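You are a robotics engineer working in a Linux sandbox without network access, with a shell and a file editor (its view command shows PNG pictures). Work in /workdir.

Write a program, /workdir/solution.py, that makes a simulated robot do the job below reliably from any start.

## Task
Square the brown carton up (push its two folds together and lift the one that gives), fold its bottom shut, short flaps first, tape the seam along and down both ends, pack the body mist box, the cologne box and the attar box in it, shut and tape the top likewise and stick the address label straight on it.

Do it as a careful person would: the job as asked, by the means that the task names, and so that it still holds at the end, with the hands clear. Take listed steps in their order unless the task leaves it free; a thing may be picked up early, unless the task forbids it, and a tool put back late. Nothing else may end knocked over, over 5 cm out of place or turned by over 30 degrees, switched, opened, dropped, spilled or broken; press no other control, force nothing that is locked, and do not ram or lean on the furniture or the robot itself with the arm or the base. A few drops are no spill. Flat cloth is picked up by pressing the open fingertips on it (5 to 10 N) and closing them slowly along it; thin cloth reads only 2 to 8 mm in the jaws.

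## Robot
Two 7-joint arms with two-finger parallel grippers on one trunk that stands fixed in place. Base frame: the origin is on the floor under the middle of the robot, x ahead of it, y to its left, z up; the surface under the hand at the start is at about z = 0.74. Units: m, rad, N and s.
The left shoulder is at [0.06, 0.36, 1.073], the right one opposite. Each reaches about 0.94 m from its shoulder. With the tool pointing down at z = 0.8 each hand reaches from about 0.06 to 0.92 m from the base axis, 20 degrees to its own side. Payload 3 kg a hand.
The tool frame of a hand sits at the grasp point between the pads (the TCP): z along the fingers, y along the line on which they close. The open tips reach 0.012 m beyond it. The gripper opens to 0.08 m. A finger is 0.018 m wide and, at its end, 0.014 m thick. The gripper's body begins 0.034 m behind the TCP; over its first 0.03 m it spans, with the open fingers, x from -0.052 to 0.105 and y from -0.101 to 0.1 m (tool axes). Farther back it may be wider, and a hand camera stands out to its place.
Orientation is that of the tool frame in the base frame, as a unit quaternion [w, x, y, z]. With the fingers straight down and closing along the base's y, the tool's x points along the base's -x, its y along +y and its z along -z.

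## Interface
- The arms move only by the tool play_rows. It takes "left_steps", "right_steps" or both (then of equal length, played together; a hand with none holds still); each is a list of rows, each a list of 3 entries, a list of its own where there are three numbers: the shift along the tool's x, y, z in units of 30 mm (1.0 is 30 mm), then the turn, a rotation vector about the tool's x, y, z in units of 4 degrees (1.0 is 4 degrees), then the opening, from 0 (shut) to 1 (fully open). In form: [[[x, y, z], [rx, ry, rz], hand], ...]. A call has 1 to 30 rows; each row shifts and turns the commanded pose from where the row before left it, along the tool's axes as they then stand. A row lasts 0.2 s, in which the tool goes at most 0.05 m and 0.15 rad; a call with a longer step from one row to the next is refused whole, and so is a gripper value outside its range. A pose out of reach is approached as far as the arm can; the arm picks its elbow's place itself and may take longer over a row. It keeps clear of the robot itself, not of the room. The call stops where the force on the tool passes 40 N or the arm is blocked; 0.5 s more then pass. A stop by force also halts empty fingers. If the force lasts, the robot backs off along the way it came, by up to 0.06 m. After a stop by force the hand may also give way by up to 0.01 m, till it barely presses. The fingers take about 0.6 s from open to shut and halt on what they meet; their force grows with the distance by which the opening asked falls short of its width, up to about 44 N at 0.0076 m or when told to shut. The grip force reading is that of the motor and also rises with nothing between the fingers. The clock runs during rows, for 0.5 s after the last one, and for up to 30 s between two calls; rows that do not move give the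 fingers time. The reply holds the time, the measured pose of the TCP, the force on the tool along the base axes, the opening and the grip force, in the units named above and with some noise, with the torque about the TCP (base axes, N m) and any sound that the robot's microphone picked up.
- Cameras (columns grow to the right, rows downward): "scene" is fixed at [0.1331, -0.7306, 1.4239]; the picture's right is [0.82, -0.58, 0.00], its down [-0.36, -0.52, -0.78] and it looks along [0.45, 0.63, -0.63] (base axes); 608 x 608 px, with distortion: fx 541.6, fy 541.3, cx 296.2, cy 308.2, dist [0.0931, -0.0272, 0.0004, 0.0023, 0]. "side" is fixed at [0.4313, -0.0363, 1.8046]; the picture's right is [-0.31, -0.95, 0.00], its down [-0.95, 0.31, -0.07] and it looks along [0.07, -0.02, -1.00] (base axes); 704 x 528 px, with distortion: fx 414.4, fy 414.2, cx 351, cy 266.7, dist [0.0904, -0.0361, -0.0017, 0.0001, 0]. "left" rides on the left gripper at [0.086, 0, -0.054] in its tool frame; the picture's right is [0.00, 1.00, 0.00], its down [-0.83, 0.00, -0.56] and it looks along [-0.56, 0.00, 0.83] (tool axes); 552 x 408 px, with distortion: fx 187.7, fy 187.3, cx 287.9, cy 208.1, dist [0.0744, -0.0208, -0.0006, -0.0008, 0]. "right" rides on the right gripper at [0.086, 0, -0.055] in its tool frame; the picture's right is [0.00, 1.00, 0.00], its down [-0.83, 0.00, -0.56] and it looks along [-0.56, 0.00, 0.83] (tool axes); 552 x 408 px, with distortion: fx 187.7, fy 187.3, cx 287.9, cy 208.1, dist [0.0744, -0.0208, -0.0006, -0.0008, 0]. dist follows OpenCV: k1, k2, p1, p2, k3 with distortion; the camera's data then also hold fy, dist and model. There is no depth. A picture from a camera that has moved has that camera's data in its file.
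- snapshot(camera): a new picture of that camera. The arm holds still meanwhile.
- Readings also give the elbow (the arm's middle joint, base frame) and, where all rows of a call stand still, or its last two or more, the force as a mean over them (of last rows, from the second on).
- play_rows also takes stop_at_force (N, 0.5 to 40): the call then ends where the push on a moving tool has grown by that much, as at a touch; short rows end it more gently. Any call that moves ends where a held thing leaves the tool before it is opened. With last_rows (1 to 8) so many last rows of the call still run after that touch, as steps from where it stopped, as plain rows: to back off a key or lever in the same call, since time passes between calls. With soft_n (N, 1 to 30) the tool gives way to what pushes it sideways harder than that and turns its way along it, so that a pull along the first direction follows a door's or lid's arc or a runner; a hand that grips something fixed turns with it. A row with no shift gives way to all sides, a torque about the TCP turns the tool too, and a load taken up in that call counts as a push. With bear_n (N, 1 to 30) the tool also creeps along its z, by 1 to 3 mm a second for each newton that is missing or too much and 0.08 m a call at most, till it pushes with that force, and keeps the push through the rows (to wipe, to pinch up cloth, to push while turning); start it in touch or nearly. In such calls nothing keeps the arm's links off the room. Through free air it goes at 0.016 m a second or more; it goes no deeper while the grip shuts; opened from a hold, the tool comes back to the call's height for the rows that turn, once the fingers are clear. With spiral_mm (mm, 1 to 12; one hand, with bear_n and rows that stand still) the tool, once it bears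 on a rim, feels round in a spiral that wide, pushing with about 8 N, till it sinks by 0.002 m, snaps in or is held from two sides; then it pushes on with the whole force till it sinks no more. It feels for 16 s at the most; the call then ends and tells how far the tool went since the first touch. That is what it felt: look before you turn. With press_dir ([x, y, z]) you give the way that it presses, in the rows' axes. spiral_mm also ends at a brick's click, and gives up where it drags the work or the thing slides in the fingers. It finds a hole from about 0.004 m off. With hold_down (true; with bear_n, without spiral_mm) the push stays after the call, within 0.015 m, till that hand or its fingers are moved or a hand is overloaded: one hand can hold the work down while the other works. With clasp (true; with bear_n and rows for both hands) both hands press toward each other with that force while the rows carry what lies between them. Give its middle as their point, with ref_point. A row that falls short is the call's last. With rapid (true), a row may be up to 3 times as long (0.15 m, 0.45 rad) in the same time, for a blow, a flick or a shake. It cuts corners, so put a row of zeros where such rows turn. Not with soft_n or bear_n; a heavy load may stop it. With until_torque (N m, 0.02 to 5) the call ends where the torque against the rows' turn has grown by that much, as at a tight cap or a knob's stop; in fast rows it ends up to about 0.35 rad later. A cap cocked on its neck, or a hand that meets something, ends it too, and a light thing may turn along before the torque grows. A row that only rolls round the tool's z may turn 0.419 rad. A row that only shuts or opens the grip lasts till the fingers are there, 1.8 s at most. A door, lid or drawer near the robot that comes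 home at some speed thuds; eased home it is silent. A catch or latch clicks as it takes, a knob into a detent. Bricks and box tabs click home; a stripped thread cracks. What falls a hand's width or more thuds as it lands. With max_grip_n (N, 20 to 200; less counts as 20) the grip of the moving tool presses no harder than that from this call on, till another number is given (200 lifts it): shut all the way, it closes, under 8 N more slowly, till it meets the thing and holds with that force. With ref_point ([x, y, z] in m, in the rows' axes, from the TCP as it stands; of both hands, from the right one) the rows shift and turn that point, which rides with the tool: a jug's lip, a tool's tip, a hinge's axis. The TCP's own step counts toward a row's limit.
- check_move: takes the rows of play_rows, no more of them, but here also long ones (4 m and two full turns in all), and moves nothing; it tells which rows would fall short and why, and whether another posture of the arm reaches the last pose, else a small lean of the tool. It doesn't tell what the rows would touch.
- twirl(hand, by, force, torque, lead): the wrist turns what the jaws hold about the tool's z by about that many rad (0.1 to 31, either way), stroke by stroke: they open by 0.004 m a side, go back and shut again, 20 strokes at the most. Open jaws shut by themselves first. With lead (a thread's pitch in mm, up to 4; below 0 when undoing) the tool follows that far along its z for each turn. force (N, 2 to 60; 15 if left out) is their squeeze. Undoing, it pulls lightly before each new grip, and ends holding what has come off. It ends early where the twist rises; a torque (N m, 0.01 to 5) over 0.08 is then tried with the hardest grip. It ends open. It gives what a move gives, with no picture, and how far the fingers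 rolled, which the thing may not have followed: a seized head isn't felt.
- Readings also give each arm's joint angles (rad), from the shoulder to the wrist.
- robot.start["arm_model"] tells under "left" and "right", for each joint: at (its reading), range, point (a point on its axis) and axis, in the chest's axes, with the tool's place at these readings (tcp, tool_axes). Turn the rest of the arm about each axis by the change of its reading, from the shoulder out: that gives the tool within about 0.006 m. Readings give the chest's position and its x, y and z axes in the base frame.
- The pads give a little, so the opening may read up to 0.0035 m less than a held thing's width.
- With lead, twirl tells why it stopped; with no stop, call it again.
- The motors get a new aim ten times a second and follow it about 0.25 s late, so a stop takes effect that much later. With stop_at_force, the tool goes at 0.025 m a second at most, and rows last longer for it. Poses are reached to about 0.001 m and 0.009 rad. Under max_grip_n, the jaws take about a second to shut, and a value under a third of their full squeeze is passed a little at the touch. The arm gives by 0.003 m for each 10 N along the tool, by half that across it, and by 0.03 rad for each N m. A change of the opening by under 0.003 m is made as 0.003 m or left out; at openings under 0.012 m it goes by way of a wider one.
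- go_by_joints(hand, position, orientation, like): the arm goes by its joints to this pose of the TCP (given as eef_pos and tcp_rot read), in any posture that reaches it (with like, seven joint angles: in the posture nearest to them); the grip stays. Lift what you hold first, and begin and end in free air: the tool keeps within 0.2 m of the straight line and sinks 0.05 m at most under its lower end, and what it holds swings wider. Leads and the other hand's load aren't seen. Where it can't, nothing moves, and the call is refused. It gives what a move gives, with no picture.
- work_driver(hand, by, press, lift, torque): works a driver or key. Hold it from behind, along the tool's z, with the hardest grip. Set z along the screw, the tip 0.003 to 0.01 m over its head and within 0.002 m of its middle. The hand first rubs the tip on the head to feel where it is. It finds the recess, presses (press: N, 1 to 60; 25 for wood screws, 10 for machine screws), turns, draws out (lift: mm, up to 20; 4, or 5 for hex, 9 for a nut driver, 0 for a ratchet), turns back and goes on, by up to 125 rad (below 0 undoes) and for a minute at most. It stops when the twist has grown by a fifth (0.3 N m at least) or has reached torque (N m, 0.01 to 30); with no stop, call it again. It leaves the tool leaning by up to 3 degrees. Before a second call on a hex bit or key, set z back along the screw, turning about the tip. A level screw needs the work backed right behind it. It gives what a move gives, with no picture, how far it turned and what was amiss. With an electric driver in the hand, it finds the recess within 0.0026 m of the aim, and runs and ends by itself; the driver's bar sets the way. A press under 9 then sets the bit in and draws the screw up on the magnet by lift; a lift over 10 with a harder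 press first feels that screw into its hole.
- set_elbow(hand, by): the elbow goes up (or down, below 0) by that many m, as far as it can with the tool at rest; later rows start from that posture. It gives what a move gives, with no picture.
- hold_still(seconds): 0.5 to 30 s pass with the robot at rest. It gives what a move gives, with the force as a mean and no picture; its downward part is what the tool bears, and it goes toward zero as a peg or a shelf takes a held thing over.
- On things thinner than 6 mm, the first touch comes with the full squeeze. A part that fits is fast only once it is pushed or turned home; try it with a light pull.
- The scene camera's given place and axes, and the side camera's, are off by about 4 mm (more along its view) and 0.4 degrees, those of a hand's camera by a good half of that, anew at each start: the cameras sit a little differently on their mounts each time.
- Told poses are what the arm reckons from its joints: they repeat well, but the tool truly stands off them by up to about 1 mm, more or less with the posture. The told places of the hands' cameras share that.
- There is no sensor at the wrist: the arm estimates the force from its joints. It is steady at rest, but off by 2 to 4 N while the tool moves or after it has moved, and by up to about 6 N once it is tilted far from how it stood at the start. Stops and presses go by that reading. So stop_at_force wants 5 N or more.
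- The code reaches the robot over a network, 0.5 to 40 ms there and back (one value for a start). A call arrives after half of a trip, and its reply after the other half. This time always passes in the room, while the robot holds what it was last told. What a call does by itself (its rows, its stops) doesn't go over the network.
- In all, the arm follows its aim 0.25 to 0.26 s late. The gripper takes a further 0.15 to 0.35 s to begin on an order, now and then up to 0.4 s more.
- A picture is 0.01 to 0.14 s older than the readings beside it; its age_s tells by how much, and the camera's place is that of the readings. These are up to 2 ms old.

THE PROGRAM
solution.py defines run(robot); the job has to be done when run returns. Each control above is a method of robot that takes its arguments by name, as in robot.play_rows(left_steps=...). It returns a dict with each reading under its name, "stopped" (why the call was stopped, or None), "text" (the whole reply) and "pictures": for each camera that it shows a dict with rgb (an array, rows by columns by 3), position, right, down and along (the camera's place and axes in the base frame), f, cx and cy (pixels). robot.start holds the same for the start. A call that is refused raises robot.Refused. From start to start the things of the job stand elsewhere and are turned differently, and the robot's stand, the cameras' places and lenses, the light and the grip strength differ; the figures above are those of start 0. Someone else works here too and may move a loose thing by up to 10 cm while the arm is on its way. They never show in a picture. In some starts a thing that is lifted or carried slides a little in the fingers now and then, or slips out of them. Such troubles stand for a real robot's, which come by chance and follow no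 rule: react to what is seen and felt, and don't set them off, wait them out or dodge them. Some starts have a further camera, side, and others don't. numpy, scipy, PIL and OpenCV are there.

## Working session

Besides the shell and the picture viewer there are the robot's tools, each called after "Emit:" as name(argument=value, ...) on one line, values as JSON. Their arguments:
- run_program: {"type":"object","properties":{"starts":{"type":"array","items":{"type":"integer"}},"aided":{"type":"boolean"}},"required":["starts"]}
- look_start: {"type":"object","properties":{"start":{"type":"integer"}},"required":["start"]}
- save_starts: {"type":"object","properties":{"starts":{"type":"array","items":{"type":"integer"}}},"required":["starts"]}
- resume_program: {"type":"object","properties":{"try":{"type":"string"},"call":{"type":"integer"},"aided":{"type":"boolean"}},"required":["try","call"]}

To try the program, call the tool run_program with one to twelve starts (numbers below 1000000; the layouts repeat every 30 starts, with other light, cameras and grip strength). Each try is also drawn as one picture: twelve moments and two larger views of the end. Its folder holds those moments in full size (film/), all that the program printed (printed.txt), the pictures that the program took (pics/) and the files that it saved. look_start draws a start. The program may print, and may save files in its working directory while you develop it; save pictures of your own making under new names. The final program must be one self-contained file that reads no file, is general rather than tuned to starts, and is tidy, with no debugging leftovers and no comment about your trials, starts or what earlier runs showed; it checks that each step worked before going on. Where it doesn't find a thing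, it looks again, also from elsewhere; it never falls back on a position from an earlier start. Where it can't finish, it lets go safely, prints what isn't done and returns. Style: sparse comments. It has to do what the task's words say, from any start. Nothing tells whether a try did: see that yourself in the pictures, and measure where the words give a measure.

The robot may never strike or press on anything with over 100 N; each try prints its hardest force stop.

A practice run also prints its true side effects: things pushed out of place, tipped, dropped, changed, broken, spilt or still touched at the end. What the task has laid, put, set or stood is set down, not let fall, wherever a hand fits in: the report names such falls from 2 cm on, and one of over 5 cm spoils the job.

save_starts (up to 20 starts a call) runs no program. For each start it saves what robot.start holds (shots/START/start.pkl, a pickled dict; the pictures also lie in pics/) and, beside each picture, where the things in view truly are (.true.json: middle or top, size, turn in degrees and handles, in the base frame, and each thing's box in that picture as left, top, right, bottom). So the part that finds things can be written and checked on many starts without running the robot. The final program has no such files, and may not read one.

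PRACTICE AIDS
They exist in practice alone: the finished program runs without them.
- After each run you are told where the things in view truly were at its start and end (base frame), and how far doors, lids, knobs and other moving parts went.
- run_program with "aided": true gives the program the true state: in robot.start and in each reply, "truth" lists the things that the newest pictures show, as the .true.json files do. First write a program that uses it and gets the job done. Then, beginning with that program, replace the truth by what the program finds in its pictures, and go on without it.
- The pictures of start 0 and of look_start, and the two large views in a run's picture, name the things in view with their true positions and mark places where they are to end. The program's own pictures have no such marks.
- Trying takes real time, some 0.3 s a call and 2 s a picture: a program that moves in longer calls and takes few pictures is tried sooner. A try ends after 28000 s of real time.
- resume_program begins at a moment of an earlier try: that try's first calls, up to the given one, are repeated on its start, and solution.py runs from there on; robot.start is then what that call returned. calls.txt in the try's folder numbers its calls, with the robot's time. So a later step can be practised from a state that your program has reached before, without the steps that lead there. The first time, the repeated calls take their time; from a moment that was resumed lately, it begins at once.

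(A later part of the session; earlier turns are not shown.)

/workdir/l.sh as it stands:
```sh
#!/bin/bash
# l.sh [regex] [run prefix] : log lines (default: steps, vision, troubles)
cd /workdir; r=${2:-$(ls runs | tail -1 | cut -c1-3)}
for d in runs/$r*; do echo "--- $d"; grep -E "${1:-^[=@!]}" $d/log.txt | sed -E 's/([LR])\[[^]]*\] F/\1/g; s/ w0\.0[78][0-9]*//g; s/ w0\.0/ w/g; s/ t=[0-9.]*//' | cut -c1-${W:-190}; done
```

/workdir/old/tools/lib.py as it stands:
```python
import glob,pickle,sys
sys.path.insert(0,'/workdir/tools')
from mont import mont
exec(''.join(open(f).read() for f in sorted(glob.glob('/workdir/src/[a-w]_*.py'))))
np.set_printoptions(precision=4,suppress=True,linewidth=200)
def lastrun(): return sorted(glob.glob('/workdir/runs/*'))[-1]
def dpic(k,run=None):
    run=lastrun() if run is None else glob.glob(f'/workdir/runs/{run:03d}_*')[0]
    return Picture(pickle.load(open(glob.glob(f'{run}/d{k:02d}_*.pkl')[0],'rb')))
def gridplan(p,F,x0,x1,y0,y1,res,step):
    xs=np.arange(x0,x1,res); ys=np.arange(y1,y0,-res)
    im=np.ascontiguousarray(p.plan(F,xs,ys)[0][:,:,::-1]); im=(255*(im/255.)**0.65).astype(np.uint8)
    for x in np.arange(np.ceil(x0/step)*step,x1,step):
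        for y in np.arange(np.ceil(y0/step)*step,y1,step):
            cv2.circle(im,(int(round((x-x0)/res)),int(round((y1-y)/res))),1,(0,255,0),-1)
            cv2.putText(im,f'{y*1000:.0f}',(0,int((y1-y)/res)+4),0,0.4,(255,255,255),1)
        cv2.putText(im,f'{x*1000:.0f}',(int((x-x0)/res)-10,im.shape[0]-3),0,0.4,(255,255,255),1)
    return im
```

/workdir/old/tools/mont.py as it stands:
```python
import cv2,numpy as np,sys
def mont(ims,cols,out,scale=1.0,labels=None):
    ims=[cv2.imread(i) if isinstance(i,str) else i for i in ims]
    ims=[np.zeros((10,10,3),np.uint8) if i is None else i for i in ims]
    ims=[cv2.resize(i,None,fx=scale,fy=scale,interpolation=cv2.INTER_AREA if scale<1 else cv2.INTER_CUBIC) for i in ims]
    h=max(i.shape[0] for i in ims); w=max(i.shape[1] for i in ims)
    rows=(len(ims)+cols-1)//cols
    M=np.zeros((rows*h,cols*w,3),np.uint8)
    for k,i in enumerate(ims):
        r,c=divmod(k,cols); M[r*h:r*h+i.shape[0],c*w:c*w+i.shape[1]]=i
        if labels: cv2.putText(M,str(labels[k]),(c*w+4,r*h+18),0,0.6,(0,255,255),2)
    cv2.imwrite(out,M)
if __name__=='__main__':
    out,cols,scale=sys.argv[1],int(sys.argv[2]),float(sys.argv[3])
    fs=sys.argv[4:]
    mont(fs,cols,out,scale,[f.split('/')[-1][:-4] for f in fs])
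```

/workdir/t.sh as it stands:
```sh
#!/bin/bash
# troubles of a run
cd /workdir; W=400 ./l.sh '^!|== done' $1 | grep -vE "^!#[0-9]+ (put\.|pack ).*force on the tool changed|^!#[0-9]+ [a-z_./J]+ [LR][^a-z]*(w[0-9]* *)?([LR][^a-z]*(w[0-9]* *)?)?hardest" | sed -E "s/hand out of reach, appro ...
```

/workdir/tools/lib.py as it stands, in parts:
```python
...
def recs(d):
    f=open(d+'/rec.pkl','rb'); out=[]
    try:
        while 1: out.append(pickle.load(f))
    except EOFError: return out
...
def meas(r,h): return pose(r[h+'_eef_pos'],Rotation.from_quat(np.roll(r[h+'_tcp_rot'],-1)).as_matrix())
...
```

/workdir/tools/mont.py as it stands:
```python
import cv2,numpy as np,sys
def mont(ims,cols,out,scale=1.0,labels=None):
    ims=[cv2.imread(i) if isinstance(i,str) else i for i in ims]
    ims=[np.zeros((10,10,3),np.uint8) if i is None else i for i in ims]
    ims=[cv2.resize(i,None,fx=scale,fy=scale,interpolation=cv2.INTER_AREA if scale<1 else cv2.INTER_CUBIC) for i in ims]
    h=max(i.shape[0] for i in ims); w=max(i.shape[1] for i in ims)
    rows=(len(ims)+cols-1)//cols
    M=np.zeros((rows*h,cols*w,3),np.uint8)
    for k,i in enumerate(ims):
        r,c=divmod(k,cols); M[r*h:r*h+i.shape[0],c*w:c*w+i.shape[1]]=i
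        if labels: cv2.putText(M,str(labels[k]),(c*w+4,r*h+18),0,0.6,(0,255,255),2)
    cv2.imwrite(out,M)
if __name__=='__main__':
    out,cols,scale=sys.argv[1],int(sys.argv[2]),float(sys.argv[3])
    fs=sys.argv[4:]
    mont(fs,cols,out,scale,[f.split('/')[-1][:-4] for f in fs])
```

Emit:
run_program(starts=[110,112,114,117,118,106,97,40,116], aided=true)

```text
start 110: the program ran to its end; ended at 1218 s after 633 calls; force stops 0; side effects: body mist box was let fall 2 cm into its place; attar box was let fall 2 cm into its place; picture: runs/079_start110/film.png
truly, at the start (base frame, m): brown carton middle [0.4, -0.184, 0.742], turned -87.0 degrees; body mist box middle [0.384, 0.006, 0.758], turned 175.0 degrees; brown carton inside top [0.355, -0.187, 0.813], turned -87.0 degrees; cologne box middle [0.557, 0.024, 0.758], turned -87.0 degrees; attar box middle [0.533, 0.162, 0.758], turned -67.0 degrees; address label middle [0.658, -0.17, 0.815], turned -99.0 degrees; brown carton back top flap middle [0.493, -0.319, 0.751], turned to 0.0 degrees (shut 90.0, open 0.0); brown carton right top flap middle [0.491, -0.35, 0.744], turned to -0.0 degrees (shut 90.0, open 0.0); brown carton back wall middle [0.407, -0.324, 0.751], turned to 178.0 degrees (shut 90.0, open 0.0); brown carton right wall middle [0.409, -0.354, 0.744], turned to 2.0 degrees (shut 90.0, open 0.0); brown carton front top flap middle [0.486, -0.18, 0.742], turned to 0.0 degrees (shut 90.0, open 0.0); brown carton left top flap middle [0.48, -0.15, 0.748], turned to 0.0 degrees (shut 90.0, open 0.0); label feeder middle [0.701, -0.177, 0.777], turned -99.0 degrees; brown carton back bottom flap middle [0.321, -0.328, 0.751], turned to 0.0 degrees (shut 90.0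, open 0.0); brown carton left wall middle [0.398, -0.154, 0.748], turned to 2.0 degrees (shut 90.0, open 0.0); brown carton right bottom flap middle [0.326, -0.358, 0.744], turned to -0.0 degrees (shut 90.0, open 0.0)
truly, at the end (base frame, m): brown carton middle [0.514, 0.018, 0.792], turned -176.0 degrees; body mist box middle [0.455, 0.091, 0.765], turned 2.0 degrees; brown carton inside top [0.509, 0.09, 0.748], turned -176.0 degrees; cologne box middle [0.565, 0.1, 0.765], turned 10.0 degrees; attar box middle [0.508, 0.101, 0.761], turned -176.0 degrees; address label middle [0.658, -0.17, 0.815], turned -99.0 degrees; brown carton left top flap middle [0.575, 0.095, 0.841], turned to 87.0 degrees (shut 90.0, open 0.0); brown carton left wall middle [0.61, 0.097, 0.792], turned to 89.9 degrees (shut 90.0, open 0.0); red tape gun middle [0.917, 0.26, 0.769], turned 161.0 degrees; brown carton back top flap middle [0.506, 0.133, 0.865], turned to 53.0 degrees (shut 90.0, open 0.0); brown carton front top flap middle [0.512, 0.047, 0.865], turned to 52.9 degrees (shut 90.0, open 0.0); brown carton left bottom flap middle [0.575, 0.095, 0.745], turned to 89.7 degrees (shut 90.0, open 0.0); brown carton back wall middle [0.504, 0.162, 0.792], turned to 90.1 degrees (shut 90.0, open 0.0); brown carton back bottom flap middle [0.506, 0.126, 0.742], turned to 90.0 degrees (shut 90.0, open 0.0); brown carton right top flap middle [0.443, 0.085, 0.841], turned to 87.0 degrees (shut 90.0, open 0.0); brown carton front bottom flap middle [0.511, 0.054, 0.742], turned to 90.0 degrees (shut 90.0, open 0.0)
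truly, parts that move: brown carton back top flap turns from 90 (shut) to 0 (open) degrees: 0 at the start, -80 to 90.3 on the way, 53 at the end; brown carton right top flap turns from 90 (shut) to 0 (open) degrees: -0 at the start, -97.7 to 140.7 on the way, 87 at the end; brown carton back wall turns from 90 (shut) to 0 (open) degrees: 178 at the start, 45.7 to 178 on the way, 90.1 at the end; brown carton right wall turns from 90 (shut) to 0 (open) degrees: 2 at the start, 2 to 134.3 on the way, 89.9 at the end; brown carton front top flap turns from 90 (shut) to 0 (open) degrees: 0 at the start, -77.2 to 90.3 on the way, 52.9 at the end; brown carton left top flap turns from 90 (shut) to 0 (open) degrees: 0 at the start, -96.9 to 140.6 on the way, 87 at the end; brown carton back bottom flap turns from 90 (shut) to 0 (open) degrees: 0 at the start, -1.4 to 90.4 on the way, 90 at the end; brown carton left wall turns from 90 (shut) to 0 (open) degrees: 2 at the start, 2 to 134.3 on the way, 89.9 at the end
Stopped at 10 shutting and taping the top Failed('a pose was out of reach')

start 112: the program ran to its end; ended at 1080 s after 588 calls; force stops 0; side effects: none; picture: runs/079_start112/film.png
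truly, at the start (base frame, m): brown carton middle [0.403, -0.099, 0.742], turned -78.0 degrees; body mist box middle [0.445, 0.163, 0.758], turned -51.0 degrees; brown carton inside top [0.359, -0.108, 0.813], turned -78.0 degrees; cologne box middle [0.591, 0.179, 0.758], turned -90.0 degrees; attar box middle [0.311, 0.082, 0.758], turned -91.0 degrees; address label middle [0.635, 0.027, 0.815], turned -81.0 degrees; brown carton back top flap middle [0.516, -0.218, 0.751], turned to 0.0 degrees (shut 90.0, open 0.0); brown carton right top flap middle [0.518, -0.249, 0.744], turned to -0.0 degrees (shut 90.0, open 0.0); brown carton back wall middle [0.432, -0.236, 0.751], turned to 178.0 degrees (shut 90.0, open 0.0); brown carton front top flap middle [0.487, -0.082, 0.742], turned to 0.0 degrees (shut 90.0, open 0.0); label feeder middle [0.678, 0.034, 0.777], turned -81.0 degrees; brown carton left top flap middle [0.477, -0.053, 0.748], turned to 0.0 degrees (shut 90.0, open 0.0); brown carton right wall middle [0.438, -0.266, 0.744], turned to 2.0 degrees (shut 90.0, open 0.0); brown carton left wall middle [0.397, -0.07, 0.748], turned to 2.0 degrees (shut 90.0, open 0.0); brown carton back bottom flap middle [0.347, -0.254, 0.751], turned to 0.0 degrees (shut 90.0, open 0.0); brown carton right bottom flap middle [0.357, -0.283, 0.744], turned to -0.0 degrees (shut 90.0, open 0.0)
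truly, at the end (base frame, m): brown carton middle [0.462, 0.033, 0.792], turned -160.0 degrees; body mist box middle [0.383, 0.088, 0.765], turned 18.0 degrees; brown carton inside top [0.438, 0.1, 0.748], turned -160.0 degrees; cologne box middle [0.488, 0.125, 0.765], turned -155.0 degrees; attar box middle [0.431, 0.113, 0.761], turned -161.0 degrees; address label middle [0.45, 0.069, 0.845], turned -71.0 degrees; brown carton back top flap middle [0.426, 0.135, 0.843], turned to 90.3 degrees (shut 90.0, open 0.0); brown carton left top flap middle [0.5, 0.123, 0.839], turned to 90.0 degrees (shut 90.0, open 0.0); brown carton back wall middle [0.414, 0.168, 0.792], turned to 90.0 degrees (shut 90.0, open 0.0); brown carton left wall middle [0.534, 0.135, 0.792], turned to 90.0 degrees (shut 90.0, open 0.0); brown carton front top flap middle [0.45, 0.067, 0.843], turned to 90.3 degrees (shut 90.0, open 0.0); red tape gun middle [0.553, -0.477, 0.769], turned 1.0 degrees; brown carton right top flap middle [0.376, 0.078, 0.839], turned to 90.0 degrees (shut 90.0, open 0.0); brown carton left bottom flap middle [0.5, 0.123, 0.745], turned to 89.7 degrees (shut 90.0, open 0.0); brown carton back bottom flap middle [0.426, 0.135, 0.742], turned to 90.0 degrees (shut 90.0, open 0.0); brown carton right wall middle [0.342, 0.066, 0.792], turned to 90.0 degrees (shut 90.0, open 0.0)
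truly, parts that move: brown carton back top flap turns from 90 (shut) to 0 (open) degrees: 0 at the start, -79.8 to 90.3 on the way, 90.3 at the end; brown carton right top flap turns from 90 (shut) to 0 (open) degrees: -0 at the start, -97.8 to 140.7 on the way, 90 at the end; brown carton back wall turns from 90 (shut) to 0 (open) degrees: 178 at the start, 45.6 to 178 on the way, 90 at the end; brown carton front top flap turns from 90 (shut) to 0 (open) degrees: 0 at the start, -78.2 to 90.4 on the way, 90.3 at the end; brown carton left top flap turns from 90 (shut) to 0 (open) degrees: 0 at the start, -97.3 to 140.8 on the way, 90 at the end; brown carton right wall turns from 90 (shut) to 0 (open) degrees: 2 at the start, 2 to 134.4 on the way, 90 at the end; brown carton left wall turns from 90 (shut) to 0 (open) degrees: 2 at the start, 2 to 134.4 on the way, 90 at the end; brown carton back bottom flap turns from 90 (shut) to 0 (open) degrees: 0 at the start, -1 to 90.4 on the way, 90 at the end

start 114: the program ran to its end; ended at 1028 s after 575 calls; force stops 0; side effects: cologne box was let fall 2 cm into its place; attar box was let fall 2 cm into its place; picture: runs/079_start114/film.png
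truly, at the start (base frame, m): brown carton middle [0.431, -0.185, 0.742], turned -104.0 degrees; body mist box middle [0.354, 0.035, 0.758], turned -152.0 degrees; brown carton inside top [0.388, -0.174, 0.813], turned -104.0 degrees; cologne box middle [0.569, 0.084, 0.758], turned 153.0 degrees; attar box middle [0.359, 0.159, 0.758], turned 115.0 degrees; address label middle [0.606, -0.088, 0.815], turned -70.0 degrees; brown carton back top flap middle [0.481, -0.341, 0.751], turned to 0.0 degrees (shut 90.0, open 0.0); brown carton front top flap middle [0.515, -0.206, 0.742], turned to 0.0 degrees (shut 90.0, open 0.0); brown carton left top flap middle [0.519, -0.175, 0.748], turned to 0.0 degrees (shut 90.0, open 0.0); brown carton right top flap middle [0.47, -0.37, 0.744], turned to -0.0 degrees (shut 90.0, open 0.0); label feeder middle [0.646, -0.074, 0.777], turned -70.0 degrees; carton leaflet middle [0.87, -0.301, 0.873], turned -100.0 degrees; brown carton back wall middle [0.397, -0.32, 0.751], turned to 178.0 degrees (shut 90.0, open 0.0); brown carton left wall middle [0.439, -0.155, 0.748], turned to 2.0 degrees (shut 90.0, open 0.0); brown carton right wall middle [0.39, -0.35, 0.744], turned to 2.0 degrees (shut 90.0, open 0.0); brown carton back bottom flap middle [0.313, -0.299, 0.751], turned to 0.0 degrees (shut 90.0, open 0.0)
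truly, at the end (base frame, m): brown carton middle [0.489, 0.011, 0.792], turned -165.0 degrees; body mist box middle [0.415, 0.073, 0.765], turned 11.0 degrees; brown carton inside top [0.471, 0.081, 0.748], turned -165.0 degrees; cologne box middle [0.523, 0.1, 0.765], turned -161.0 degrees; attar box middle [0.467, 0.088, 0.761], turned -166.0 degrees; address label middle [0.481, 0.05, 0.845], turned -76.0 degrees; brown carton back top flap middle [0.461, 0.116, 0.843], turned to 90.3 degrees (shut 90.0, open 0.0); brown carton left top flap middle [0.535, 0.098, 0.839], turned to 90.0 degrees (shut 90.0, open 0.0); brown carton back wall middle [0.452, 0.15, 0.792], turned to 90.1 degrees (shut 90.0, open 0.0); brown carton right top flap middle [0.407, 0.064, 0.839], turned to 90.0 degrees (shut 90.0, open 0.0); brown carton front top flap middle [0.48, 0.046, 0.843], turned to 90.3 degrees (shut 90.0, open 0.0); brown carton left wall middle [0.569, 0.107, 0.792], turned to 89.9 degrees (shut 90.0, open 0.0); brown carton back bottom flap middle [0.461, 0.116, 0.742], turned to 90.0 degrees (shut 90.0, open 0.0); brown carton right wall middle [0.372, 0.055, 0.792], turned to 89.9 degrees (shut 90.0, open 0.0); brown carton left bottom flap middle [0.535, 0.098, 0.745], turned to 89.7 degrees (shut 90.0, open 0.0); red tape gun middle [0.491, -0.638, 0.769], turned 21.0 degrees
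truly, parts that move: brown carton back top flap turns from 90 (shut) to 0 (open) degrees: 0 at the start, -78.8 to 90.4 on the way, 90.3 at the end; brown carton front top flap turns from 90 (shut) to 0 (open) degrees: 0 at the start, -78.6 to 90.3 on the way, 90.3 at the end; brown carton left top flap turns from 90 (shut) to 0 (open) degrees: 0 at the start, -98.2 to 140.5 on the way, 90 at the end; brown carton right top flap turns from 90 (shut) to 0 (open) degrees: -0 at the start, -97.5 to 140.7 on the way, 90 at the end; brown carton back wall turns from 90 (shut) to 0 (open) degrees: 178 at the start, 45.5 to 178 on the way, 90.1 at the end; brown carton left wall turns from 90 (shut) to 0 (open) degrees: 2 at the start, 2 to 134.5 on the way, 89.9 at the end; brown carton right wall turns from 90 (shut) to 0 (open) degrees: 2 at the start, 2 to 134.5 on the way, 89.9 at the end; brown carton back bottom flap turns from 90 (shut) to 0 (open) degrees: 0 at the start, 0 to 90.4 on the way, 90 at the end

start 117: the program ran to its end; ended at 1158 s after 666 calls; force stops 0; side effects: none; picture: runs/079_start117/film.png
truly, at the start (base frame, m): brown carton middle [0.42, -0.178, 0.742], turned -66.0 degrees; body mist box middle [0.481, 0.156, 0.758], turned -20.0 degrees; brown carton inside top [0.379, -0.196, 0.813], turned -66.0 degrees; cologne box middle [0.364, 0.192, 0.758], turned -170.0 degrees; attar box middle [0.486, 0.021, 0.758], turned 97.0 degrees; address label middle [0.634, 0.032, 0.815], turned -118.0 degrees; brown carton back top flap middle [0.556, -0.269, 0.751], turned to 0.0 degrees (shut 90.0, open 0.0); brown carton back wall middle [0.478, -0.305, 0.751], turned to 178.0 degrees (shut 90.0, open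 0.0); label feeder middle [0.672, 0.012, 0.777], turned -118.0 degrees; brown carton right wall middle [0.49, -0.333, 0.744], turned to 2.0 degrees (shut 90.0, open 0.0); brown carton back bottom flap middle [0.399, -0.341, 0.751], turned to 0.0 degrees (shut 90.0, open 0.0); brown carton right bottom flap middle [0.415, -0.366, 0.744], turned to -0.0 degrees (shut 90.0, open 0.0); brown carton front top flap middle [0.498, -0.142, 0.742], turned to 0.0 degrees (shut 90.0, open 0.0); brown carton left top flap middle [0.482, -0.116, 0.748], turned to 0.0 degrees (shut 90.0, open 0.0); brown carton left wall middle [0.407, -0.15, 0.748], turned to 2.0 degrees (shut 90.0, open 0.0); brown carton front bottom flap middle [0.341, -0.213, 0.742], turned to 0.0 degrees (shut 90.0, open 0.0)
truly, at the end (base frame, m): brown carton middle [0.49, 0.108, 0.792], turned 179.0 degrees; body mist box middle [0.435, 0.191, 0.765], turned -4.0 degrees; cologne box middle [0.546, 0.182, 0.765], turned -177.0 degrees; attar box middle [0.49, 0.188, 0.761], turned 179.0 degrees; address label middle [0.491, 0.147, 0.845], turned -92.0 degrees; brown carton back top flap middle [0.492, 0.216, 0.843], turned to 90.3 degrees (shut 90.0, open 0.0); brown carton right top flap middle [0.425, 0.181, 0.839], turned to 89.9 degrees (shut 90.0, open 0.0); brown carton left top flap middle [0.558, 0.179, 0.839], turned to 89.9 degrees (shut 90.0, open 0.0); brown carton front top flap middle [0.491, 0.143, 0.843], turned to 90.3 degrees (shut 90.0, open 0.0); brown carton back wall middle [0.493, 0.251, 0.792], turned to 90.0 degrees (shut 90.0, open 0.0); brown carton right wall middle [0.39, 0.182, 0.792], turned to 90.0 degrees (shut 90.0, open 0.0); brown carton left wall middle [0.593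, 0.178, 0.792], turned to 90.0 degrees (shut 90.0, open 0.0); brown carton back bottom flap middle [0.492, 0.216, 0.742], turned to 90.0 degrees (shut 90.0, open 0.0); brown carton left bottom flap middle [0.558, 0.179, 0.745], turned to 89.7 degrees (shut 90.0, open 0.0); brown carton front bottom flap middle [0.491, 0.143, 0.742], turned to 90.0 degrees (shut 90.0, open 0.0); red tape gun middle [0.583, -0.541, 0.769], turned -3.0 degrees
truly, parts that move: brown carton back top flap turns from 90 (shut) to 0 (open) degrees: 0 at the start, -79.6 to 90.3 on the way, 90.3 at the end; brown carton back wall turns from 90 (shut) to 0 (open) degrees: 178 at the start, 45.7 to 178 on the way, 90 at the end; brown carton right wall turns from 90 (shut) to 0 (open) degrees: 2 at the start, 2 to 134.3 on the way, 90 at the end; brown carton back bottom flap turns from 90 (shut) to 0 (open) degrees: 0 at the start, -0.4 to 90.4 on the way, 90 at the end; brown carton right bottom flap turns from 90 (shut) to 0 (open) degrees: -0 at the start, -0 to 156.4 on the way, 89.8 at the end; brown carton front top flap turns from 90 (shut) to 0 (open) degrees: 0 at the start, -78.6 to 90.3 on the way, 90.3 at the end; brown carton left top flap turns from 90 (shut) to 0 (open) degrees: 0 at the start, -97.4 to 139.4 on the way, 89.9 at the end; brown carton left wall turns from 90 (shut) to 0 (open) degrees: 2 at the start, 2 to 134.3 on the way, 90 at the end

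start 118: the program ran to its end; ended at 1175 s after 674 calls; force stops 0; side effects: cologne box was let fall 2 cm into its place; attar box was let fall 2 cm into its place; picture: runs/079_start118/film.png
truly, at the start (base frame, m): brown carton middle [0.577, -0.218, 0.742], turned -106.0 degrees; body mist box middle [0.639, -0.031, 0.758], turned 97.0 degrees; brown carton inside top [0.534, -0.206, 0.813], turned -106.0 degrees; cologne box middle [0.586, 0.174, 0.758], turned 45.0 degrees; attar box middle [0.462, 0.038, 0.758], turned 43.0 degrees; address label middle [0.76, -0.007, 0.815], turned -102.0 degrees; brown carton back wall middle [0.538, -0.352, 0.751], turned to 178.0 degrees (shut 90.0, open 0.0); brown carton back bottom flap middle [0.455, -0.328, 0.751], turned to 0.0 degrees (shut 90.0, open 0.0); brown carton right wall middle [0.53, -0.382, 0.744], turned to 2.0 degrees (shut 90.0, open 0.0); brown carton right bottom flap middle [0.451, -0.359, 0.744], turned to -0.0 degrees (shut 90.0, open 0.0); brown carton back top flap middle [0.621, -0.376, 0.751], turned to 0.0 degrees (shut 90.0, open 0.0); brown carton right top flap middle [0.609, -0.404, 0.744], turned to -0.0 degrees (shut 90.0, open 0.0); brown carton front bottom flap middle [0.494, -0.194, 0.742], turned to 0.0 degrees (shut 90.0, open 0.0); brown carton left wall middle [0.585, -0.189, 0.748], turned to 2.0 degrees (shut 90.0, open 0.0); brown carton left bottom flap middle [0.506, -0.166, 0.748], turned to 0.0 degrees (shut 90.0, open 0.0); brown carton front top flap middle [0.66, -0.242, 0.742], turned to 0.0 degrees (shut 90.0, open 0.0)
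truly, at the end (base frame, m): brown carton middle [0.513, 0.019, 0.792], turned -176.0 degrees; body mist box middle [0.453, 0.096, 0.765], turned 180.0 degrees; brown carton inside top [0.508, 0.09, 0.748], turned -176.0 degrees; cologne box middle [0.564, 0.096, 0.765], turned -173.0 degrees; attar box middle [0.508, 0.098, 0.761], turned 3.0 degrees; address label middle [0.512, 0.059, 0.845], turned -87.0 degrees; brown carton back top flap middle [0.506, 0.126, 0.843], turned to 90.3 degrees (shut 90.0, open 0.0); brown carton back wall middle [0.504, 0.162, 0.792], turned to 89.9 degrees (shut 90.0, open 0.0); brown carton right top flap middle [0.442, 0.086, 0.839], turned to 90.0 degrees (shut 90.0, open 0.0); brown carton left top flap middle [0.574, 0.095, 0.839], turned to 90.0 degrees (shut 90.0, open 0.0); brown carton front top flap middle [0.511, 0.054, 0.843], turned to 90.3 degrees (shut 90.0, open 0.0); brown carton right wall middle [0.407, 0.083, 0.792], turned to 90.1 degrees (shut 90.0, open 0.0); brown carton left wall middle [0.61, 0.098, 0.792], turned to 90.1 degrees (shut 90.0, open 0.0); brown carton back bottom flap middle [0.506, 0.126, 0.742], turned to 90.0 degrees (shut 90.0, open 0.0); brown carton left bottom flap middle [0.574, 0.095, 0.745], turned to 89.7 degrees (shut 90.0, open 0.0)
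truly, parts that move: brown carton back wall turns from 90 (shut) to 0 (open) degrees: 178 at the start, 45.6 to 178 on the way, 89.9 at the end; brown carton back bottom flap turns from 90 (shut) to 0 (open) degrees: 0 at the start, -0.3 to 90.3 on the way, 90 at the end; brown carton right wall turns from 90 (shut) to 0 (open) degrees: 2 at the start, 2 to 134.4 on the way, 90.1 at the end; brown carton right bottom flap turns from 90 (shut) to 0 (open) degrees: -0 at the start, -0 to 152.6 on the way, 89.7 at the end; brown carton back top flap turns from 90 (shut) to 0 (open) degrees: 0 at the start, -79 to 90.3 on the way, 90.3 at the end; brown carton right top flap turns from 90 (shut) to 0 (open) degrees: -0 at the start, -97.8 to 138.3 on the way, 90 at the end; brown carton front bottom flap turns from 90 (shut) to 0 (open) degrees: 0 at the start, -0.1 to 90.4 on the way, 90 at the end; brown carton left wall turns from 90 (shut) to 0 (open) degrees: 2 at the start, 2 to 134.4 on the way, 90.1 at the end

start 106: the program ran to its end; ended at 1025 s after 555 calls; force stops 0; side effects: none; picture: runs/079_start106/film.png
truly, at the start (base frame, m): brown carton middle [0.434, -0.141, 0.742], turned -70.0 degrees; body mist box middle [0.413, 0.188, 0.758], turned 35.0 degrees; brown carton inside top [0.392, -0.156, 0.813], turned -70.0 degrees; cologne box middle [0.567, 0.047, 0.758], turned 125.0 degrees; attar box middle [0.617, 0.181, 0.758], turned 25.0 degrees; address label middle [0.648, -0.127, 0.815], turned -113.0 degrees; brown carton back top flap middle [0.563, -0.243, 0.751], turned to 0.0 degrees (shut 90.0, open 0.0); brown carton back wall middle [0.482, -0.273, 0.751], turned to 178.0 degrees (shut 90.0,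 open 0.0); brown carton right wall middle [0.493, -0.301, 0.744], turned to 2.0 degrees (shut 90.0, open 0.0); label feeder middle [0.688, -0.143, 0.777], turned -113.0 degrees; brown carton right bottom flap middle [0.415, -0.329, 0.744], turned to -0.0 degrees (shut 90.0, open 0.0); brown carton back bottom flap middle [0.401, -0.302, 0.751], turned to 0.0 degrees (shut 90.0, open 0.0); brown carton front top flap middle [0.515, -0.112, 0.742], turned to 0.0 degrees (shut 90.0, open 0.0); brown carton left top flap middle [0.501, -0.085, 0.748], turned to 0.0 degrees (shut 90.0, open 0.0); brown carton left wall middle [0.424, -0.113, 0.748], turned to 2.0 degrees (shut 90.0, open 0.0); brown carton front bottom flap middle [0.353, -0.171, 0.742], turned to 0.0 degrees (shut 90.0, open 0.0)
truly, at the end (base frame, m): brown carton middle [0.541, -0.001, 0.792], turned 179.0 degrees; body mist box middle [0.487, 0.08, 0.765], turned 178.0 degrees; brown carton inside top [0.542, 0.071, 0.748], turned 179.0 degrees; cologne box middle [0.599, 0.077, 0.765], turned 7.0 degrees; attar box middle [0.54, 0.084, 0.761], turned -1.0 degrees; address label middle [0.543, 0.038, 0.845], turned -95.0 degrees; brown carton back top flap middle [0.543, 0.107, 0.843], turned to 90.3 degrees (shut 90.0, open 0.0); brown carton back wall middle [0.544, 0.143, 0.792], turned to 90.0 degrees (shut 90.0, open 0.0); brown carton right top flap middle [0.476, 0.072, 0.839], turned to 90.0 degrees (shut 90.0, open 0.0); brown carton left top flap middle [0.608, 0.07, 0.839], turned to 90.0 degrees (shut 90.0, open 0.0); brown carton front top flap middle [0.542, 0.035, 0.843], turned to 90.3 degrees (shut 90.0, open 0.0); brown carton right wall middle [0.441, 0.073, 0.792], turned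 to 90.0 degrees (shut 90.0, open 0.0); brown carton back bottom flap middle [0.543, 0.107, 0.742], turned to 90.0 degrees (shut 90.0, open 0.0); label feeder middle [0.688, -0.143, 0.777], turned -113.0 degrees; brown carton left wall middle [0.644, 0.069, 0.792], turned to 90.0 degrees (shut 90.0, open 0.0)
truly, parts that move: brown carton back top flap turns from 90 (shut) to 0 (open) degrees: 0 at the start, -78 to 90.3 on the way, 90.3 at the end; brown carton back wall turns from 90 (shut) to 0 (open) degrees: 178 at the start, 45.7 to 178 on the way, 90 at the end; brown carton right wall turns from 90 (shut) to 0 (open) degrees: 2 at the start, 2 to 134.3 on the way, 90 at the end; brown carton right bottom flap turns from 90 (shut) to 0 (open) degrees: -0 at the start, -0 to 155.5 on the way, 89.7 at the end; brown carton back bottom flap turns from 90 (shut) to 0 (open) degrees: 0 at the start, -1.5 to 90.4 on the way, 90 at the end; brown carton front top flap turns from 90 (shut) to 0 (open) degrees: 0 at the start, -80.8 to 90.4 on the way, 90.3 at the end; brown carton left top flap turns from 90 (shut) to 0 (open) degrees: 0 at the start, -97.1 to 139.8 on the way, 90 at the end; brown carton left wall turns from 90 (shut) to 0 (open) degrees: 2 at the start, 2 to 134.3 on the way, 90 at the end

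start 97: the program ran to its end; ended at 1180 s after 667 calls; force stops 0; side effects: body mist box was let fall 2 cm into its place; cologne box was let fall 2 cm into its place; picture: runs/079_start97/film.png
truly, at the start (base frame, m): body mist box middle [0.273, -0.051, 0.758], turned -86.0 degrees; brown carton inside top [0.331, -0.25, 0.813], turned -66.0 degrees; cologne box middle [0.4, 0.021, 0.758], turned -27.0 degrees; attar box middle [0.437, 0.181, 0.758], turned -83.0 degrees; address label middle [0.6, -0.041, 0.815], turned -88.0 degrees; brown carton back top flap middle [0.507, -0.324, 0.751], turned to 0.0 degrees (shut 90.0, open 0.0); brown carton back wall middle [0.428, -0.359, 0.751], turned to 178.0 degrees (shut 90.0, open 0.0); brown carton right top flap middle [0.516, -0.353, 0.744], turned to -0.0 degrees (shut 90.0, open 0.0); brown carton right wall middle [0.441, -0.387, 0.744], turned to 2.0 degrees (shut 90.0, open 0.0); brown carton front top flap middle [0.45, -0.197, 0.742], turned to 0.0 degrees (shut 90.0, open 0.0); brown carton left top flap middle [0.435, -0.171, 0.748], turned to 0.0 degrees (shut 90.0, open 0.0); brown carton left wall middle [0.359, -0.204, 0.748], turned to 2.0 degrees (shut 90.0, open 0.0); brown carton back bottom flap middle [0.35, -0.395, 0.751], turned to 0.0 degrees (shut 90.0, open 0.0); brown carton right bottom flap middle [0.365, -0.42, 0.744], turned to -0.0 degrees (shut 90.0, open 0.0); brown carton front bottom flap middle [0.293, -0.267, 0.742], turned to 0.0 degrees (shut 90.0, open 0.0); brown carton left bottom flap middle [0.284, -0.238, 0.748], turned to 0.0 degrees (shut 90.0, open 0.0)
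truly, at the end (base frame, m): brown carton middle [0.482, 0.021, 0.792], turned -165.0 degrees; body mist box middle [0.409, 0.081, 0.765], turned -167.0 degrees; brown carton inside top [0.464, 0.09, 0.748], turned -165.0 degrees; cologne box middle [0.516, 0.109, 0.765], turned 20.0 degrees; attar box middle [0.459, 0.103, 0.761], turned 15.0 degrees; address label middle [0.475, 0.058, 0.845], turned -77.0 degrees; brown carton back top flap middle [0.455, 0.125, 0.843], turned to 90.3 degrees (shut 90.0, open 0.0); brown carton left top flap middle [0.528, 0.107, 0.839], turned to 90.0 degrees (shut 90.0, open 0.0); brown carton back wall middle [0.445, 0.159, 0.792], turned to 90.0 degrees (shut 90.0, open 0.0); brown carton right top flap middle [0.4, 0.073, 0.839], turned to 90.0 degrees (shut 90.0, open 0.0); brown carton front top flap middle [0.473, 0.055, 0.843], turned to 90.3 degrees (shut 90.0, open 0.0); brown carton left wall middle [0.562, 0.117, 0.792], turned to 90.0 degrees (shut 90.0, open 0.0); brown carton back bottom flap middle [0.455, 0.125, 0.742], turned to 90.0 degrees (shut 90.0, open 0.0); brown carton left bottom flap middle [0.528, 0.107, 0.745], turned to 89.7 degrees (shut 90.0, open 0.0); brown carton right wall middle [0.365, 0.064, 0.792], turned to 90.0 degrees (shut 90.0, open 0.0)
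truly, parts that move: brown carton back top flap turns from 90 (shut) to 0 (open) degrees: 0 at the start, -79.6 to 90.3 on the way, 90.3 at the end; brown carton back wall turns from 90 (shut) to 0 (open) degrees: 178 at the start, 45.4 to 178 on the way, 90 at the end; brown carton right top flap turns from 90 (shut) to 0 (open) degrees: -0 at the start, -98.1 to 140.6 on the way, 90 at the end; brown carton right wall turns from 90 (shut) to 0 (open) degrees: 2 at the start, 2 to 134.6 on the way, 90 at the end; brown carton front top flap turns from 90 (shut) to 0 (open) degrees: 0 at the start, -78 to 90.4 on the way, 90.3 at the end; brown carton left top flap turns from 90 (shut) to 0 (open) degrees: 0 at the start, -96.5 to 140.7 on the way, 90 at the end; brown carton left wall turns from 90 (shut) to 0 (open) degrees: 2 at the start, 2 to 134.6 on the way, 90 at the end; brown carton back bottom flap turns from 90 (shut) to 0 (open) degrees: 0 at the start, 0 to 90.4 on the way, 90 at the end

start 40: the program ran to its end; ended at 1054 s after 595 calls; force stops 0; side effects: body mist box was let fall 2 cm into its place; picture: runs/079_start40/film.png
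truly, at the start (base frame, m): brown carton middle [0.408, -0.158, 0.742], turned -75.0 degrees; body mist box middle [0.408, -0.001, 0.758], turned -92.0 degrees; brown carton inside top [0.365, -0.17, 0.813], turned -75.0 degrees; cologne box middle [0.586, 0.098, 0.758], turned 40.0 degrees; attar box middle [0.429, 0.108, 0.758], turned -41.0 degrees; address label middle [0.638, -0.062, 0.815], turned -102.0 degrees; brown carton back top flap middle [0.528, -0.27, 0.751], turned to 0.0 degrees (shut 90.0, open 0.0); brown carton back wall middle [0.445, -0.293, 0.751], turned to 178.0 degrees (shut 90.0, open 0.0); brown carton front top flap middle [0.492, -0.135, 0.742], turned to 0.0 degrees (shut 90.0, open 0.0); carton leaflet middle [0.88, -0.363, 0.873], turned -95.0 degrees; label feeder middle [0.681, -0.07, 0.777], turned -102.0 degrees; brown carton left top flap middle [0.48, -0.107, 0.748], turned to 0.0 degrees (shut 90.0, open 0.0); brown carton back bottom flap middle [0.362, -0.315, 0.751], turned to 0.0 degrees (shut 90.0, open 0.0); red tape gun middle [0.534, -0.572, 0.769], turned -10.0 degrees; brown carton left wall middle [0.4, -0.129, 0.748], turned to 2.0 degrees (shut 90.0, open 0.0); brown carton front bottom flap middle [0.325, -0.18, 0.742], turned to 0.0 degrees (shut 90.0, open 0.0)
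truly, at the end (base frame, m): brown carton middle [0.484, 0.02, 0.792], turned -165.0 degrees; body mist box middle [0.411, 0.082, 0.765], turned -166.0 degrees; brown carton inside top [0.465, 0.089, 0.748], turned -165.0 degrees; cologne box middle [0.517, 0.109, 0.765], turned -160.0 degrees; attar box middle [0.461, 0.1, 0.761], turned -166.0 degrees; address label middle [0.473, 0.058, 0.845], turned -77.0 degrees; brown carton back top flap middle [0.456, 0.124, 0.843], turned to 90.3 degrees (shut 90.0, open 0.0); brown carton left top flap middle [0.529, 0.106, 0.839], turned to 90.0 degrees (shut 90.0, open 0.0); brown carton back wall middle [0.447, 0.159, 0.792], turned to 90.1 degrees (shut 90.0, open 0.0); brown carton right top flap middle [0.401, 0.072, 0.839], turned to 90.0 degrees (shut 90.0, open 0.0); brown carton front top flap middle [0.475, 0.054, 0.843], turned to 90.3 degrees (shut 90.0, open 0.0); brown carton left wall middle [0.564, 0.116, 0.792], turned to 89.9 degrees (shut 90.0, open 0.0); brown carton back bottom flap middle [0.456, 0.124, 0.742], turned to 90.0 degrees (shut 90.0, open 0.0); red tape gun middle [0.536, -0.573, 0.769], turned -11.0 degrees; brown carton left bottom flap middle [0.529, 0.106, 0.745], turned to 89.7 degrees (shut 90.0, open 0.0); brown carton right wall middle [0.367, 0.063, 0.792], turned to 89.9 degrees (shut 90.0, open 0.0)
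truly, parts that move: brown carton back top flap turns from 90 (shut) to 0 (open) degrees: 0 at the start, -79 to 90.3 on the way, 90.3 at the end; brown carton back wall turns from 90 (shut) to 0 (open) degrees: 178 at the start, 45.9 to 178 on the way, 90.1 at the end; brown carton front top flap turns from 90 (shut) to 0 (open) degrees: 0 at the start, -80.3 to 90.3 on the way, 90.3 at the end; brown carton left top flap turns from 90 (shut) to 0 (open) degrees: 0 at the start, -97 to 140.7 on the way, 90 at the end; brown carton back bottom flap turns from 90 (shut) to 0 (open) degrees: 0 at the start, 0 to 90.4 on the way, 90 at the end; brown carton left wall turns from 90 (shut) to 0 (open) degrees: 2 at the start, 2 to 134.1 on the way, 89.9 at the end; brown carton front bottom flap turns from 90 (shut) to 0 (open) degrees: 0 at the start, 0 to 90.4 on the way, 90 at the end; brown carton left bottom flap turns from 90 (shut) to 0 (open) degrees: 0 at the start, 0 to 153.9 on the way, 89.7 at the end

start 116: the program ran to its end; ended at 999 s after 557 calls; force stops 0; side effects: none; picture: runs/079_start116/film.png
truly, at the start (base frame, m): brown carton middle [0.655, -0.212, 0.742], turned -102.0 degrees; body mist box middle [0.61, 0.053, 0.758], turned -56.0 degrees; brown carton inside top [0.612, -0.203, 0.813], turned -102.0 degrees; cologne box middle [0.767, 0.071, 0.758], turned -84.0 degrees; attar box middle [0.665, 0.176, 0.758], turned -170.0 degrees; address label middle [0.857, -0.074, 0.815], turned -80.0 degrees; brown carton back bottom flap middle [0.542, -0.331, 0.751], turned to 0.0 degrees (shut 90.0, open 0.0); brown carton back wall middle [0.627, -0.349, 0.751], turned to 178.0 degrees (shut 90.0, open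 0.0); brown carton front bottom flap middle [0.571, -0.194, 0.742], turned to 0.0 degrees (shut 90.0, open 0.0); brown carton left bottom flap middle [0.581, -0.165, 0.748], turned to 0.0 degrees (shut 90.0, open 0.0); brown carton left wall middle [0.661, -0.182, 0.748], turned to 2.0 degrees (shut 90.0, open 0.0); brown carton back top flap middle [0.711, -0.367, 0.751], turned to 0.0 degrees (shut 90.0, open 0.0); brown carton front top flap middle [0.74, -0.23, 0.742], turned to 0.0 degrees (shut 90.0, open 0.0); brown carton left top flap middle [0.742, -0.199, 0.748], turned to 0.0 degrees (shut 90.0, open 0.0)
truly, at the end (base frame, m): brown carton middle [0.586, -0.223, 0.792], turned 176.0 degrees; body mist box middle [0.535, -0.14, 0.765], turned 174.0 degrees; brown carton inside top [0.592, -0.151, 0.748], turned 176.0 degrees; cologne box middle [0.646, -0.152, 0.765], turned -178.0 degrees; attar box middle [0.588, -0.142, 0.761], turned 176.0 degrees; address label middle [0.589, -0.186, 0.845], turned -96.0 degrees; brown carton front top flap middle [0.589, -0.187, 0.843], turned to 90.3 degrees (shut 90.0, open 0.0); brown carton right top flap middle [0.526, -0.146, 0.839], turned to 90.0 degrees (shut 90.0, open 0.0); brown carton back top flap middle [0.594, -0.115, 0.843], turned to 90.3 degrees (shut 90.0, open 0.0); brown carton right wall middle [0.49, -0.144, 0.792], turned to 89.9 degrees (shut 90.0, open 0.0); brown carton left top flap middle [0.658, -0.156, 0.839], turned to 89.9 degrees (shut 90.0, open 0.0); brown carton front bottom flap middle [0.589, -0.187, 0.742], turned to 90.0 degrees (shut 90.0, open 0.0); brown carton left wall middle [0.693, -0.159, 0.792], turned to 89.9 degrees (shut 90.0, open 0.0); brown carton back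 wall middle [0.597, -0.08, 0.792], turned to 90.1 degrees (shut 90.0, open 0.0); brown carton left bottom flap middle [0.658, -0.156, 0.745], turned to 89.7 degrees (shut 90.0, open 0.0); brown carton back bottom flap middle [0.594, -0.115, 0.742], turned to 90.0 degrees (shut 90.0, open 0.0)
truly, parts that move: brown carton back bottom flap turns from 90 (shut) to 0 (open) degrees: 0 at the start, -0.2 to 90.4 on the way, 90 at the end; brown carton back wall turns from 90 (shut) to 0 (open) degrees: 178 at the start, 45 to 178 on the way, 90.1 at the end; brown carton front bottom flap turns from 90 (shut) to 0 (open) degrees: 0 at the start, -0.1 to 90.3 on the way, 90 at the end; brown carton left bottom flap turns from 90 (shut) to 0 (open) degrees: 0 at the start, 0 to 149.9 on the way, 89.7 at the end; brown carton left wall turns from 90 (shut) to 0 (open) degrees: 2 at the start, 2 to 135 on the way, 89.9 at the end; brown carton back top flap turns from 90 (shut) to 0 (open) degrees: 0 at the start, -78.3 to 90.3 on the way, 90.3 at the end; brown carton front top flap turns from 90 (shut) to 0 (open) degrees: 0 at the start, -78.9 to 90.3 on the way, 90.3 at the end; brown carton left top flap turns from 90 (shut) to 0 (open) degrees: 0 at the start, -97.6 to 140.7 on the way, 89.9 at the end
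```

```bash
cd /workdir && W=170 ./t.sh 079 | awk '/^---/{n=0} n++<7' | head -60; grep -h "@sits" runs/079*/log.txt | awk '{printf "%s ",$3}'; echo; for s in 110 117 118 97; do grep -A45 -E "^!#.*carry.tape.*left the tool" runs/079_start$s/log.txt | grep -E "^!#.*left the tool|gun=|@see tape" | sed -E 's/stopped in row[^|]*//; s/@see tape gun.* \(/@see (/' | cut -c1-140 | head -4; done
```

```text
--- runs/079_start106
!#455 carry.put R[-2,0,0] w SLIP | gun=[602,-608,769]y8t0
!FAILED SLIP; the comm shut tape put carry travel
== done real 1450
--- runs/079_start110
!#419 carry.tape R[-2,1,1] w heard: thud SLIPded pose is now the measured one 
!FAILED SLIP; the comm shut tape carry travel
!#444 draw_out.fetch_gun R[-1,1,1] w153 right OOR: row 4 (row 4: the arm is stretched; short by 0.018 m and 0.0 rad) 
!FAILED a pose was out of reach park find_lost fetch_gun draw_out reach sink
!#467 draw_out.fetch_gun R[0,2,0] w153 right OOR: row 4 (row 4: the arm is stretched; short by 0.018 m and 0.0 rad) 
!FAILED a pose was out of reach park find_lost fetch_gun draw_out reach sink
--- runs/079_start112
!#464 carry.put R[2,1,0] w SLIP | gun=[552,-269,769]y-64t0
!FAILED SLIP; the comm shut tape put carry travel
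== done real 1527
--- runs/079_start114
!#326 take.take_box L[0,0,-2] w462 SLIP | attar =[787,192,758]y-90t0
!FAILED SLIP pack take_box take
== done real 1446
--- runs/079_start116
== done real 1419
--- runs/079_start117
!#24 carry.put L[0,0,1] w165 SLIP | body m=[582,217,758]y-14t0
!FAILED SLIP park put carry travel
!#326 carry.pack L[-1,0,-1] w459 SLIP | body m=[820,378,758]y-5t0
!FAILED SLIP pack carry rise
!#382 take.take_box L[0,0,0] w456 SLIP | cologn=[730,305,758]y180t0
!FAILED SLIP pack take_box take
--- runs/079_start118
!FAILED the roller lost the carton shut tape roll_tape roll
!#399 take.take_box L[0,-2,0] w411 SLIP | cologn=[461,316,758]y135t0
!FAILED SLIP pack take_box take
== done real 1634
--- runs/079_start40
!#13 draw_out.park L[-2,0,0] w149 left OOR: row 8 (row 8: the arm is stretched; short by 0.006 m and 0.017 rad) 
!FAILED a pose was out of reach park draw_out reach travel
!#316 carry.pack L[-1,0,1] w466 SLIP | cologn=[730,327,758]y174t0
!FAILED SLIP pack carry rise
== done real 1458
--- runs/079_start97
!#340 carry.pack L[0,1,-1] w281 heard: thud SLIP | attar =[791,195,758]y90t0
!FAILED SLIP pack carry travel
!#464 carry.tape R[1,1,-2] w SLIP | gun=[536,-653,769]y30t0
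!FAILED SLIP shut tape carry rise
== done real 1656
0.93 0.93 0.93 0.93 0.93 0.93 0.93 0.93 0.93 0.97 0.94 1.00 1.00 0.99 0.95 0.93 0.93 0.93 
!#419 carry.tape t=773.1 R[0.7424,0.1075,1.0799] F[-2,1,1] w0.0 heard: thud 
@see (0.912,0.261,161) err 405,933,-10.1
#443 draw_out.fetch_gun t=823.7 R[0.7532,0.1522,1.0481] F[2,0,3] w0.0153 | gun=[917,260,769]y161t0
!#464 carry.tape t=820.8 R[0.514,-0.6636,0.8399] F[1,1,-2] w0.0 | gun=[536,-653,769]y30t0
@see (0.534,-0.652,31) err -2,1,1.2
#494 grasp.move_gun t=880.5 R[0.5086,-0.6872,0.7694] F[-1,3,-1] w0.0219 | gun=[535,-651,769]y31t0
#495 move_gun.fetch_gun t=881.9 R[0.5082,-0.6864,0.819] F[0,3,-5] w0.0219 | gun=[535,-651,819]y31t0
```

```bash
cd /workdir && grep -E "^!?#(9|1[0-9]|2[0-9]|3[0-9]) |^@see|^!FAILED" runs/079_start40/log.txt | head -24 | tail -17 | cut -c1-170; python3 - <<'E'
exec(open('/workdir/tools/lib.py').read())
for n,kw,r in recs('/workdir/runs/079_start40'):
    if r['call'] in (11,12,13,14): print(r['call'],r['left_joint angles'],meas(r,L)[:3,2], [l for l in r['text'].split('\n') if 'reach' in l])
E
grep -E "roller lost" -B14 runs/079_start118/log.txt | cut -c1-140
```

```text
#9 look_from.hover t=27.0 L[0.4443,-0.0888,1.021] F[-1,1,1] w0.0799 R[0.4444,-0.3676,1.0215] F[0,-1,-3] w0.0799 
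@see flat carton s0.90 0.81 (0.427,-0.227,-75) err 1,-1,0.1
#12 draw_out.park t=29.0 L[0.4443,-0.089,1.0503] F[-1,-1,0] w0.0799 
!#13 draw_out.park t=31.4 L[0.6191,-0.2997,1.0497] F[-2,0,0] w0.0149 left hand out of reach, approached as far as the arm can: row 8 (row 8: the arm is stretched; short b
!FAILED a pose was out of reach park draw_out reach travel
#15 put_down.let_go t=33.0 L[0.6191,-0.2996,1.0499] F[-2,0,0] w0.0149 R[0.4444,-0.3677,1.0215] F[1,-1,-2] w0.0799 
#16 back_off.let_go t=35.2 L[0.6191,-0.2996,1.0499] F[-2,0,0] w0.0499 
#17 back_off.let_go t=37.5 L[0.6144,-0.284,1.0867] F[-2,1,1] w0.0499 R[0.4605,-0.3809,1.0553] F[0,0,-1] w0.0799 
#18 back_off.let_go t=39.5 R[0.4806,-0.6141,1.0998] F[1,-2,-2] w0.0799 
#19 back_off.let_go t=43.9 L[0.4783,0.3291,1.0989] F[-1,-1,1] w0.0499 
#20 look_from.survey t=46.1 L[0.4798,0.1942,1.1177] F[-1,0,1] w0.0799 R[0.4799,-0.3496,1.1178] F[1,-2,-2] w0.0799 
#23 look_from.survey t=48.2 L[0.6192,0.3508,1.1184] F[-1,0,1] w0.0799 R[0.6187,-0.5455,1.1186] F[1,-2,-2] w0.0799 
@see body mist box s0.54 0.78 0.36 0.43 0.30 (0.409,-0.003,-1) err 1,-2,1.2
#26 find_lost.park t=51.7 L[0.4797,0.3305,1.1001] F[-1,0,0] w0.0799 R[0.4802,-0.3306,1.0991] F[2,-2,0] w0.0799 
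#27 look_from.hover t=54.3 L[0.3793,-0.0022,1.0501] F[-1,2,0] w0.0799 
#28 look_from.hover t=56.2 L[0.3797,-0.0025,0.9147] F[-2,1,1] w0.0799 
@see body mist box s0.64 0.93 0.92 0.21 0.37 (0.407,-0.002,-2) err -1,-1,0.5
12 [0.461, 0.208, 0.267, 1.897, 0.532, 1.19, 0.405] [-0.4046 -0.3342 -0.8512] []
13 [0.782, 1.121, 0.171, 0.485, 0.035, 1.162, 0.291] [ 0.1094 -0.3905 -0.9141] ['left hand out of reach, approached as far as the arm can: row 8 (row 8: the arm is stretched; short by 0.006 m and 0.017 rad)']
#183 hold.roll_tape t=327.6 L[0.4847,-0.0328,0.9286] F[0,-1,9] w0.0799 
#184 hold.roll_tape t=328.8 L[0.4847,-0.033,0.9285] F[-1,0,14] w0.0799 
#185 press.roll t=332.1 R[0.5489,-0.0716,1.1081] F[2,3,8] w0.0252 heard: rip, rip | gun=[558,-68,1058]y-160t90
#186 press.roll t=335.4 R[0.4843,-0.0957,1.1139] F[0,3,17] w0.0265 heard: rip, rip | gun=[500,-89,1067]y-164t90
#187 press.roll t=338.9 R[0.416,-0.1221,1.1052] F[0,1,1] w0.0221 heard: rip | gun=[446,-110,1075]y20t90
#188 press.roll t=340.0 R[0.4159,-0.1221,1.1051] F[0,0,4] w0.0221 
#189 press.roll t=343.4 R[0.3543,-0.145,1.0911] F[-1,2,-3] w0.0221 heard: rip, rip | gun=[390,-131,1069]y21t90
#190 press.roll t=344.5 R[0.3539,-0.1449,1.0909] F[-1,1,-2] w0.0221 
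#191 press.roll t=345.6 R[0.3538,-0.1449,1.0908] F[-1,1,2] w0.0221 
#192 press.roll t=348.5 R[0.3037,-0.1636,1.0695] F[-2,0,-7] w0.0228 heard: rip | gun=[340,-149,1049]y21t90
#193 press.roll t=349.6 R[0.3026,-0.1643,1.0671] F[-1,1,-7] w0.0228 | gun=[338,-150,1045]y20t90
#194 press.roll t=350.8 R[0.302,-0.1641,1.064] F[-1,2,-6] w0.0228 | gun=[337,-150,1040]y20t90
#195 press.roll t=351.9 R[0.3018,-0.165,1.0611] F[-1,1,-7] w0.0228 | gun=[336,-152,1035]y20t90
#196 leave.tape t=354.0 R[0.3011,-0.1645,1.0954] F[-1,2,-8] w0.0228 | gun=[339,-149,1078]y20t90
!FAILED the roller lost the carton shut tape roll_tape roll
```

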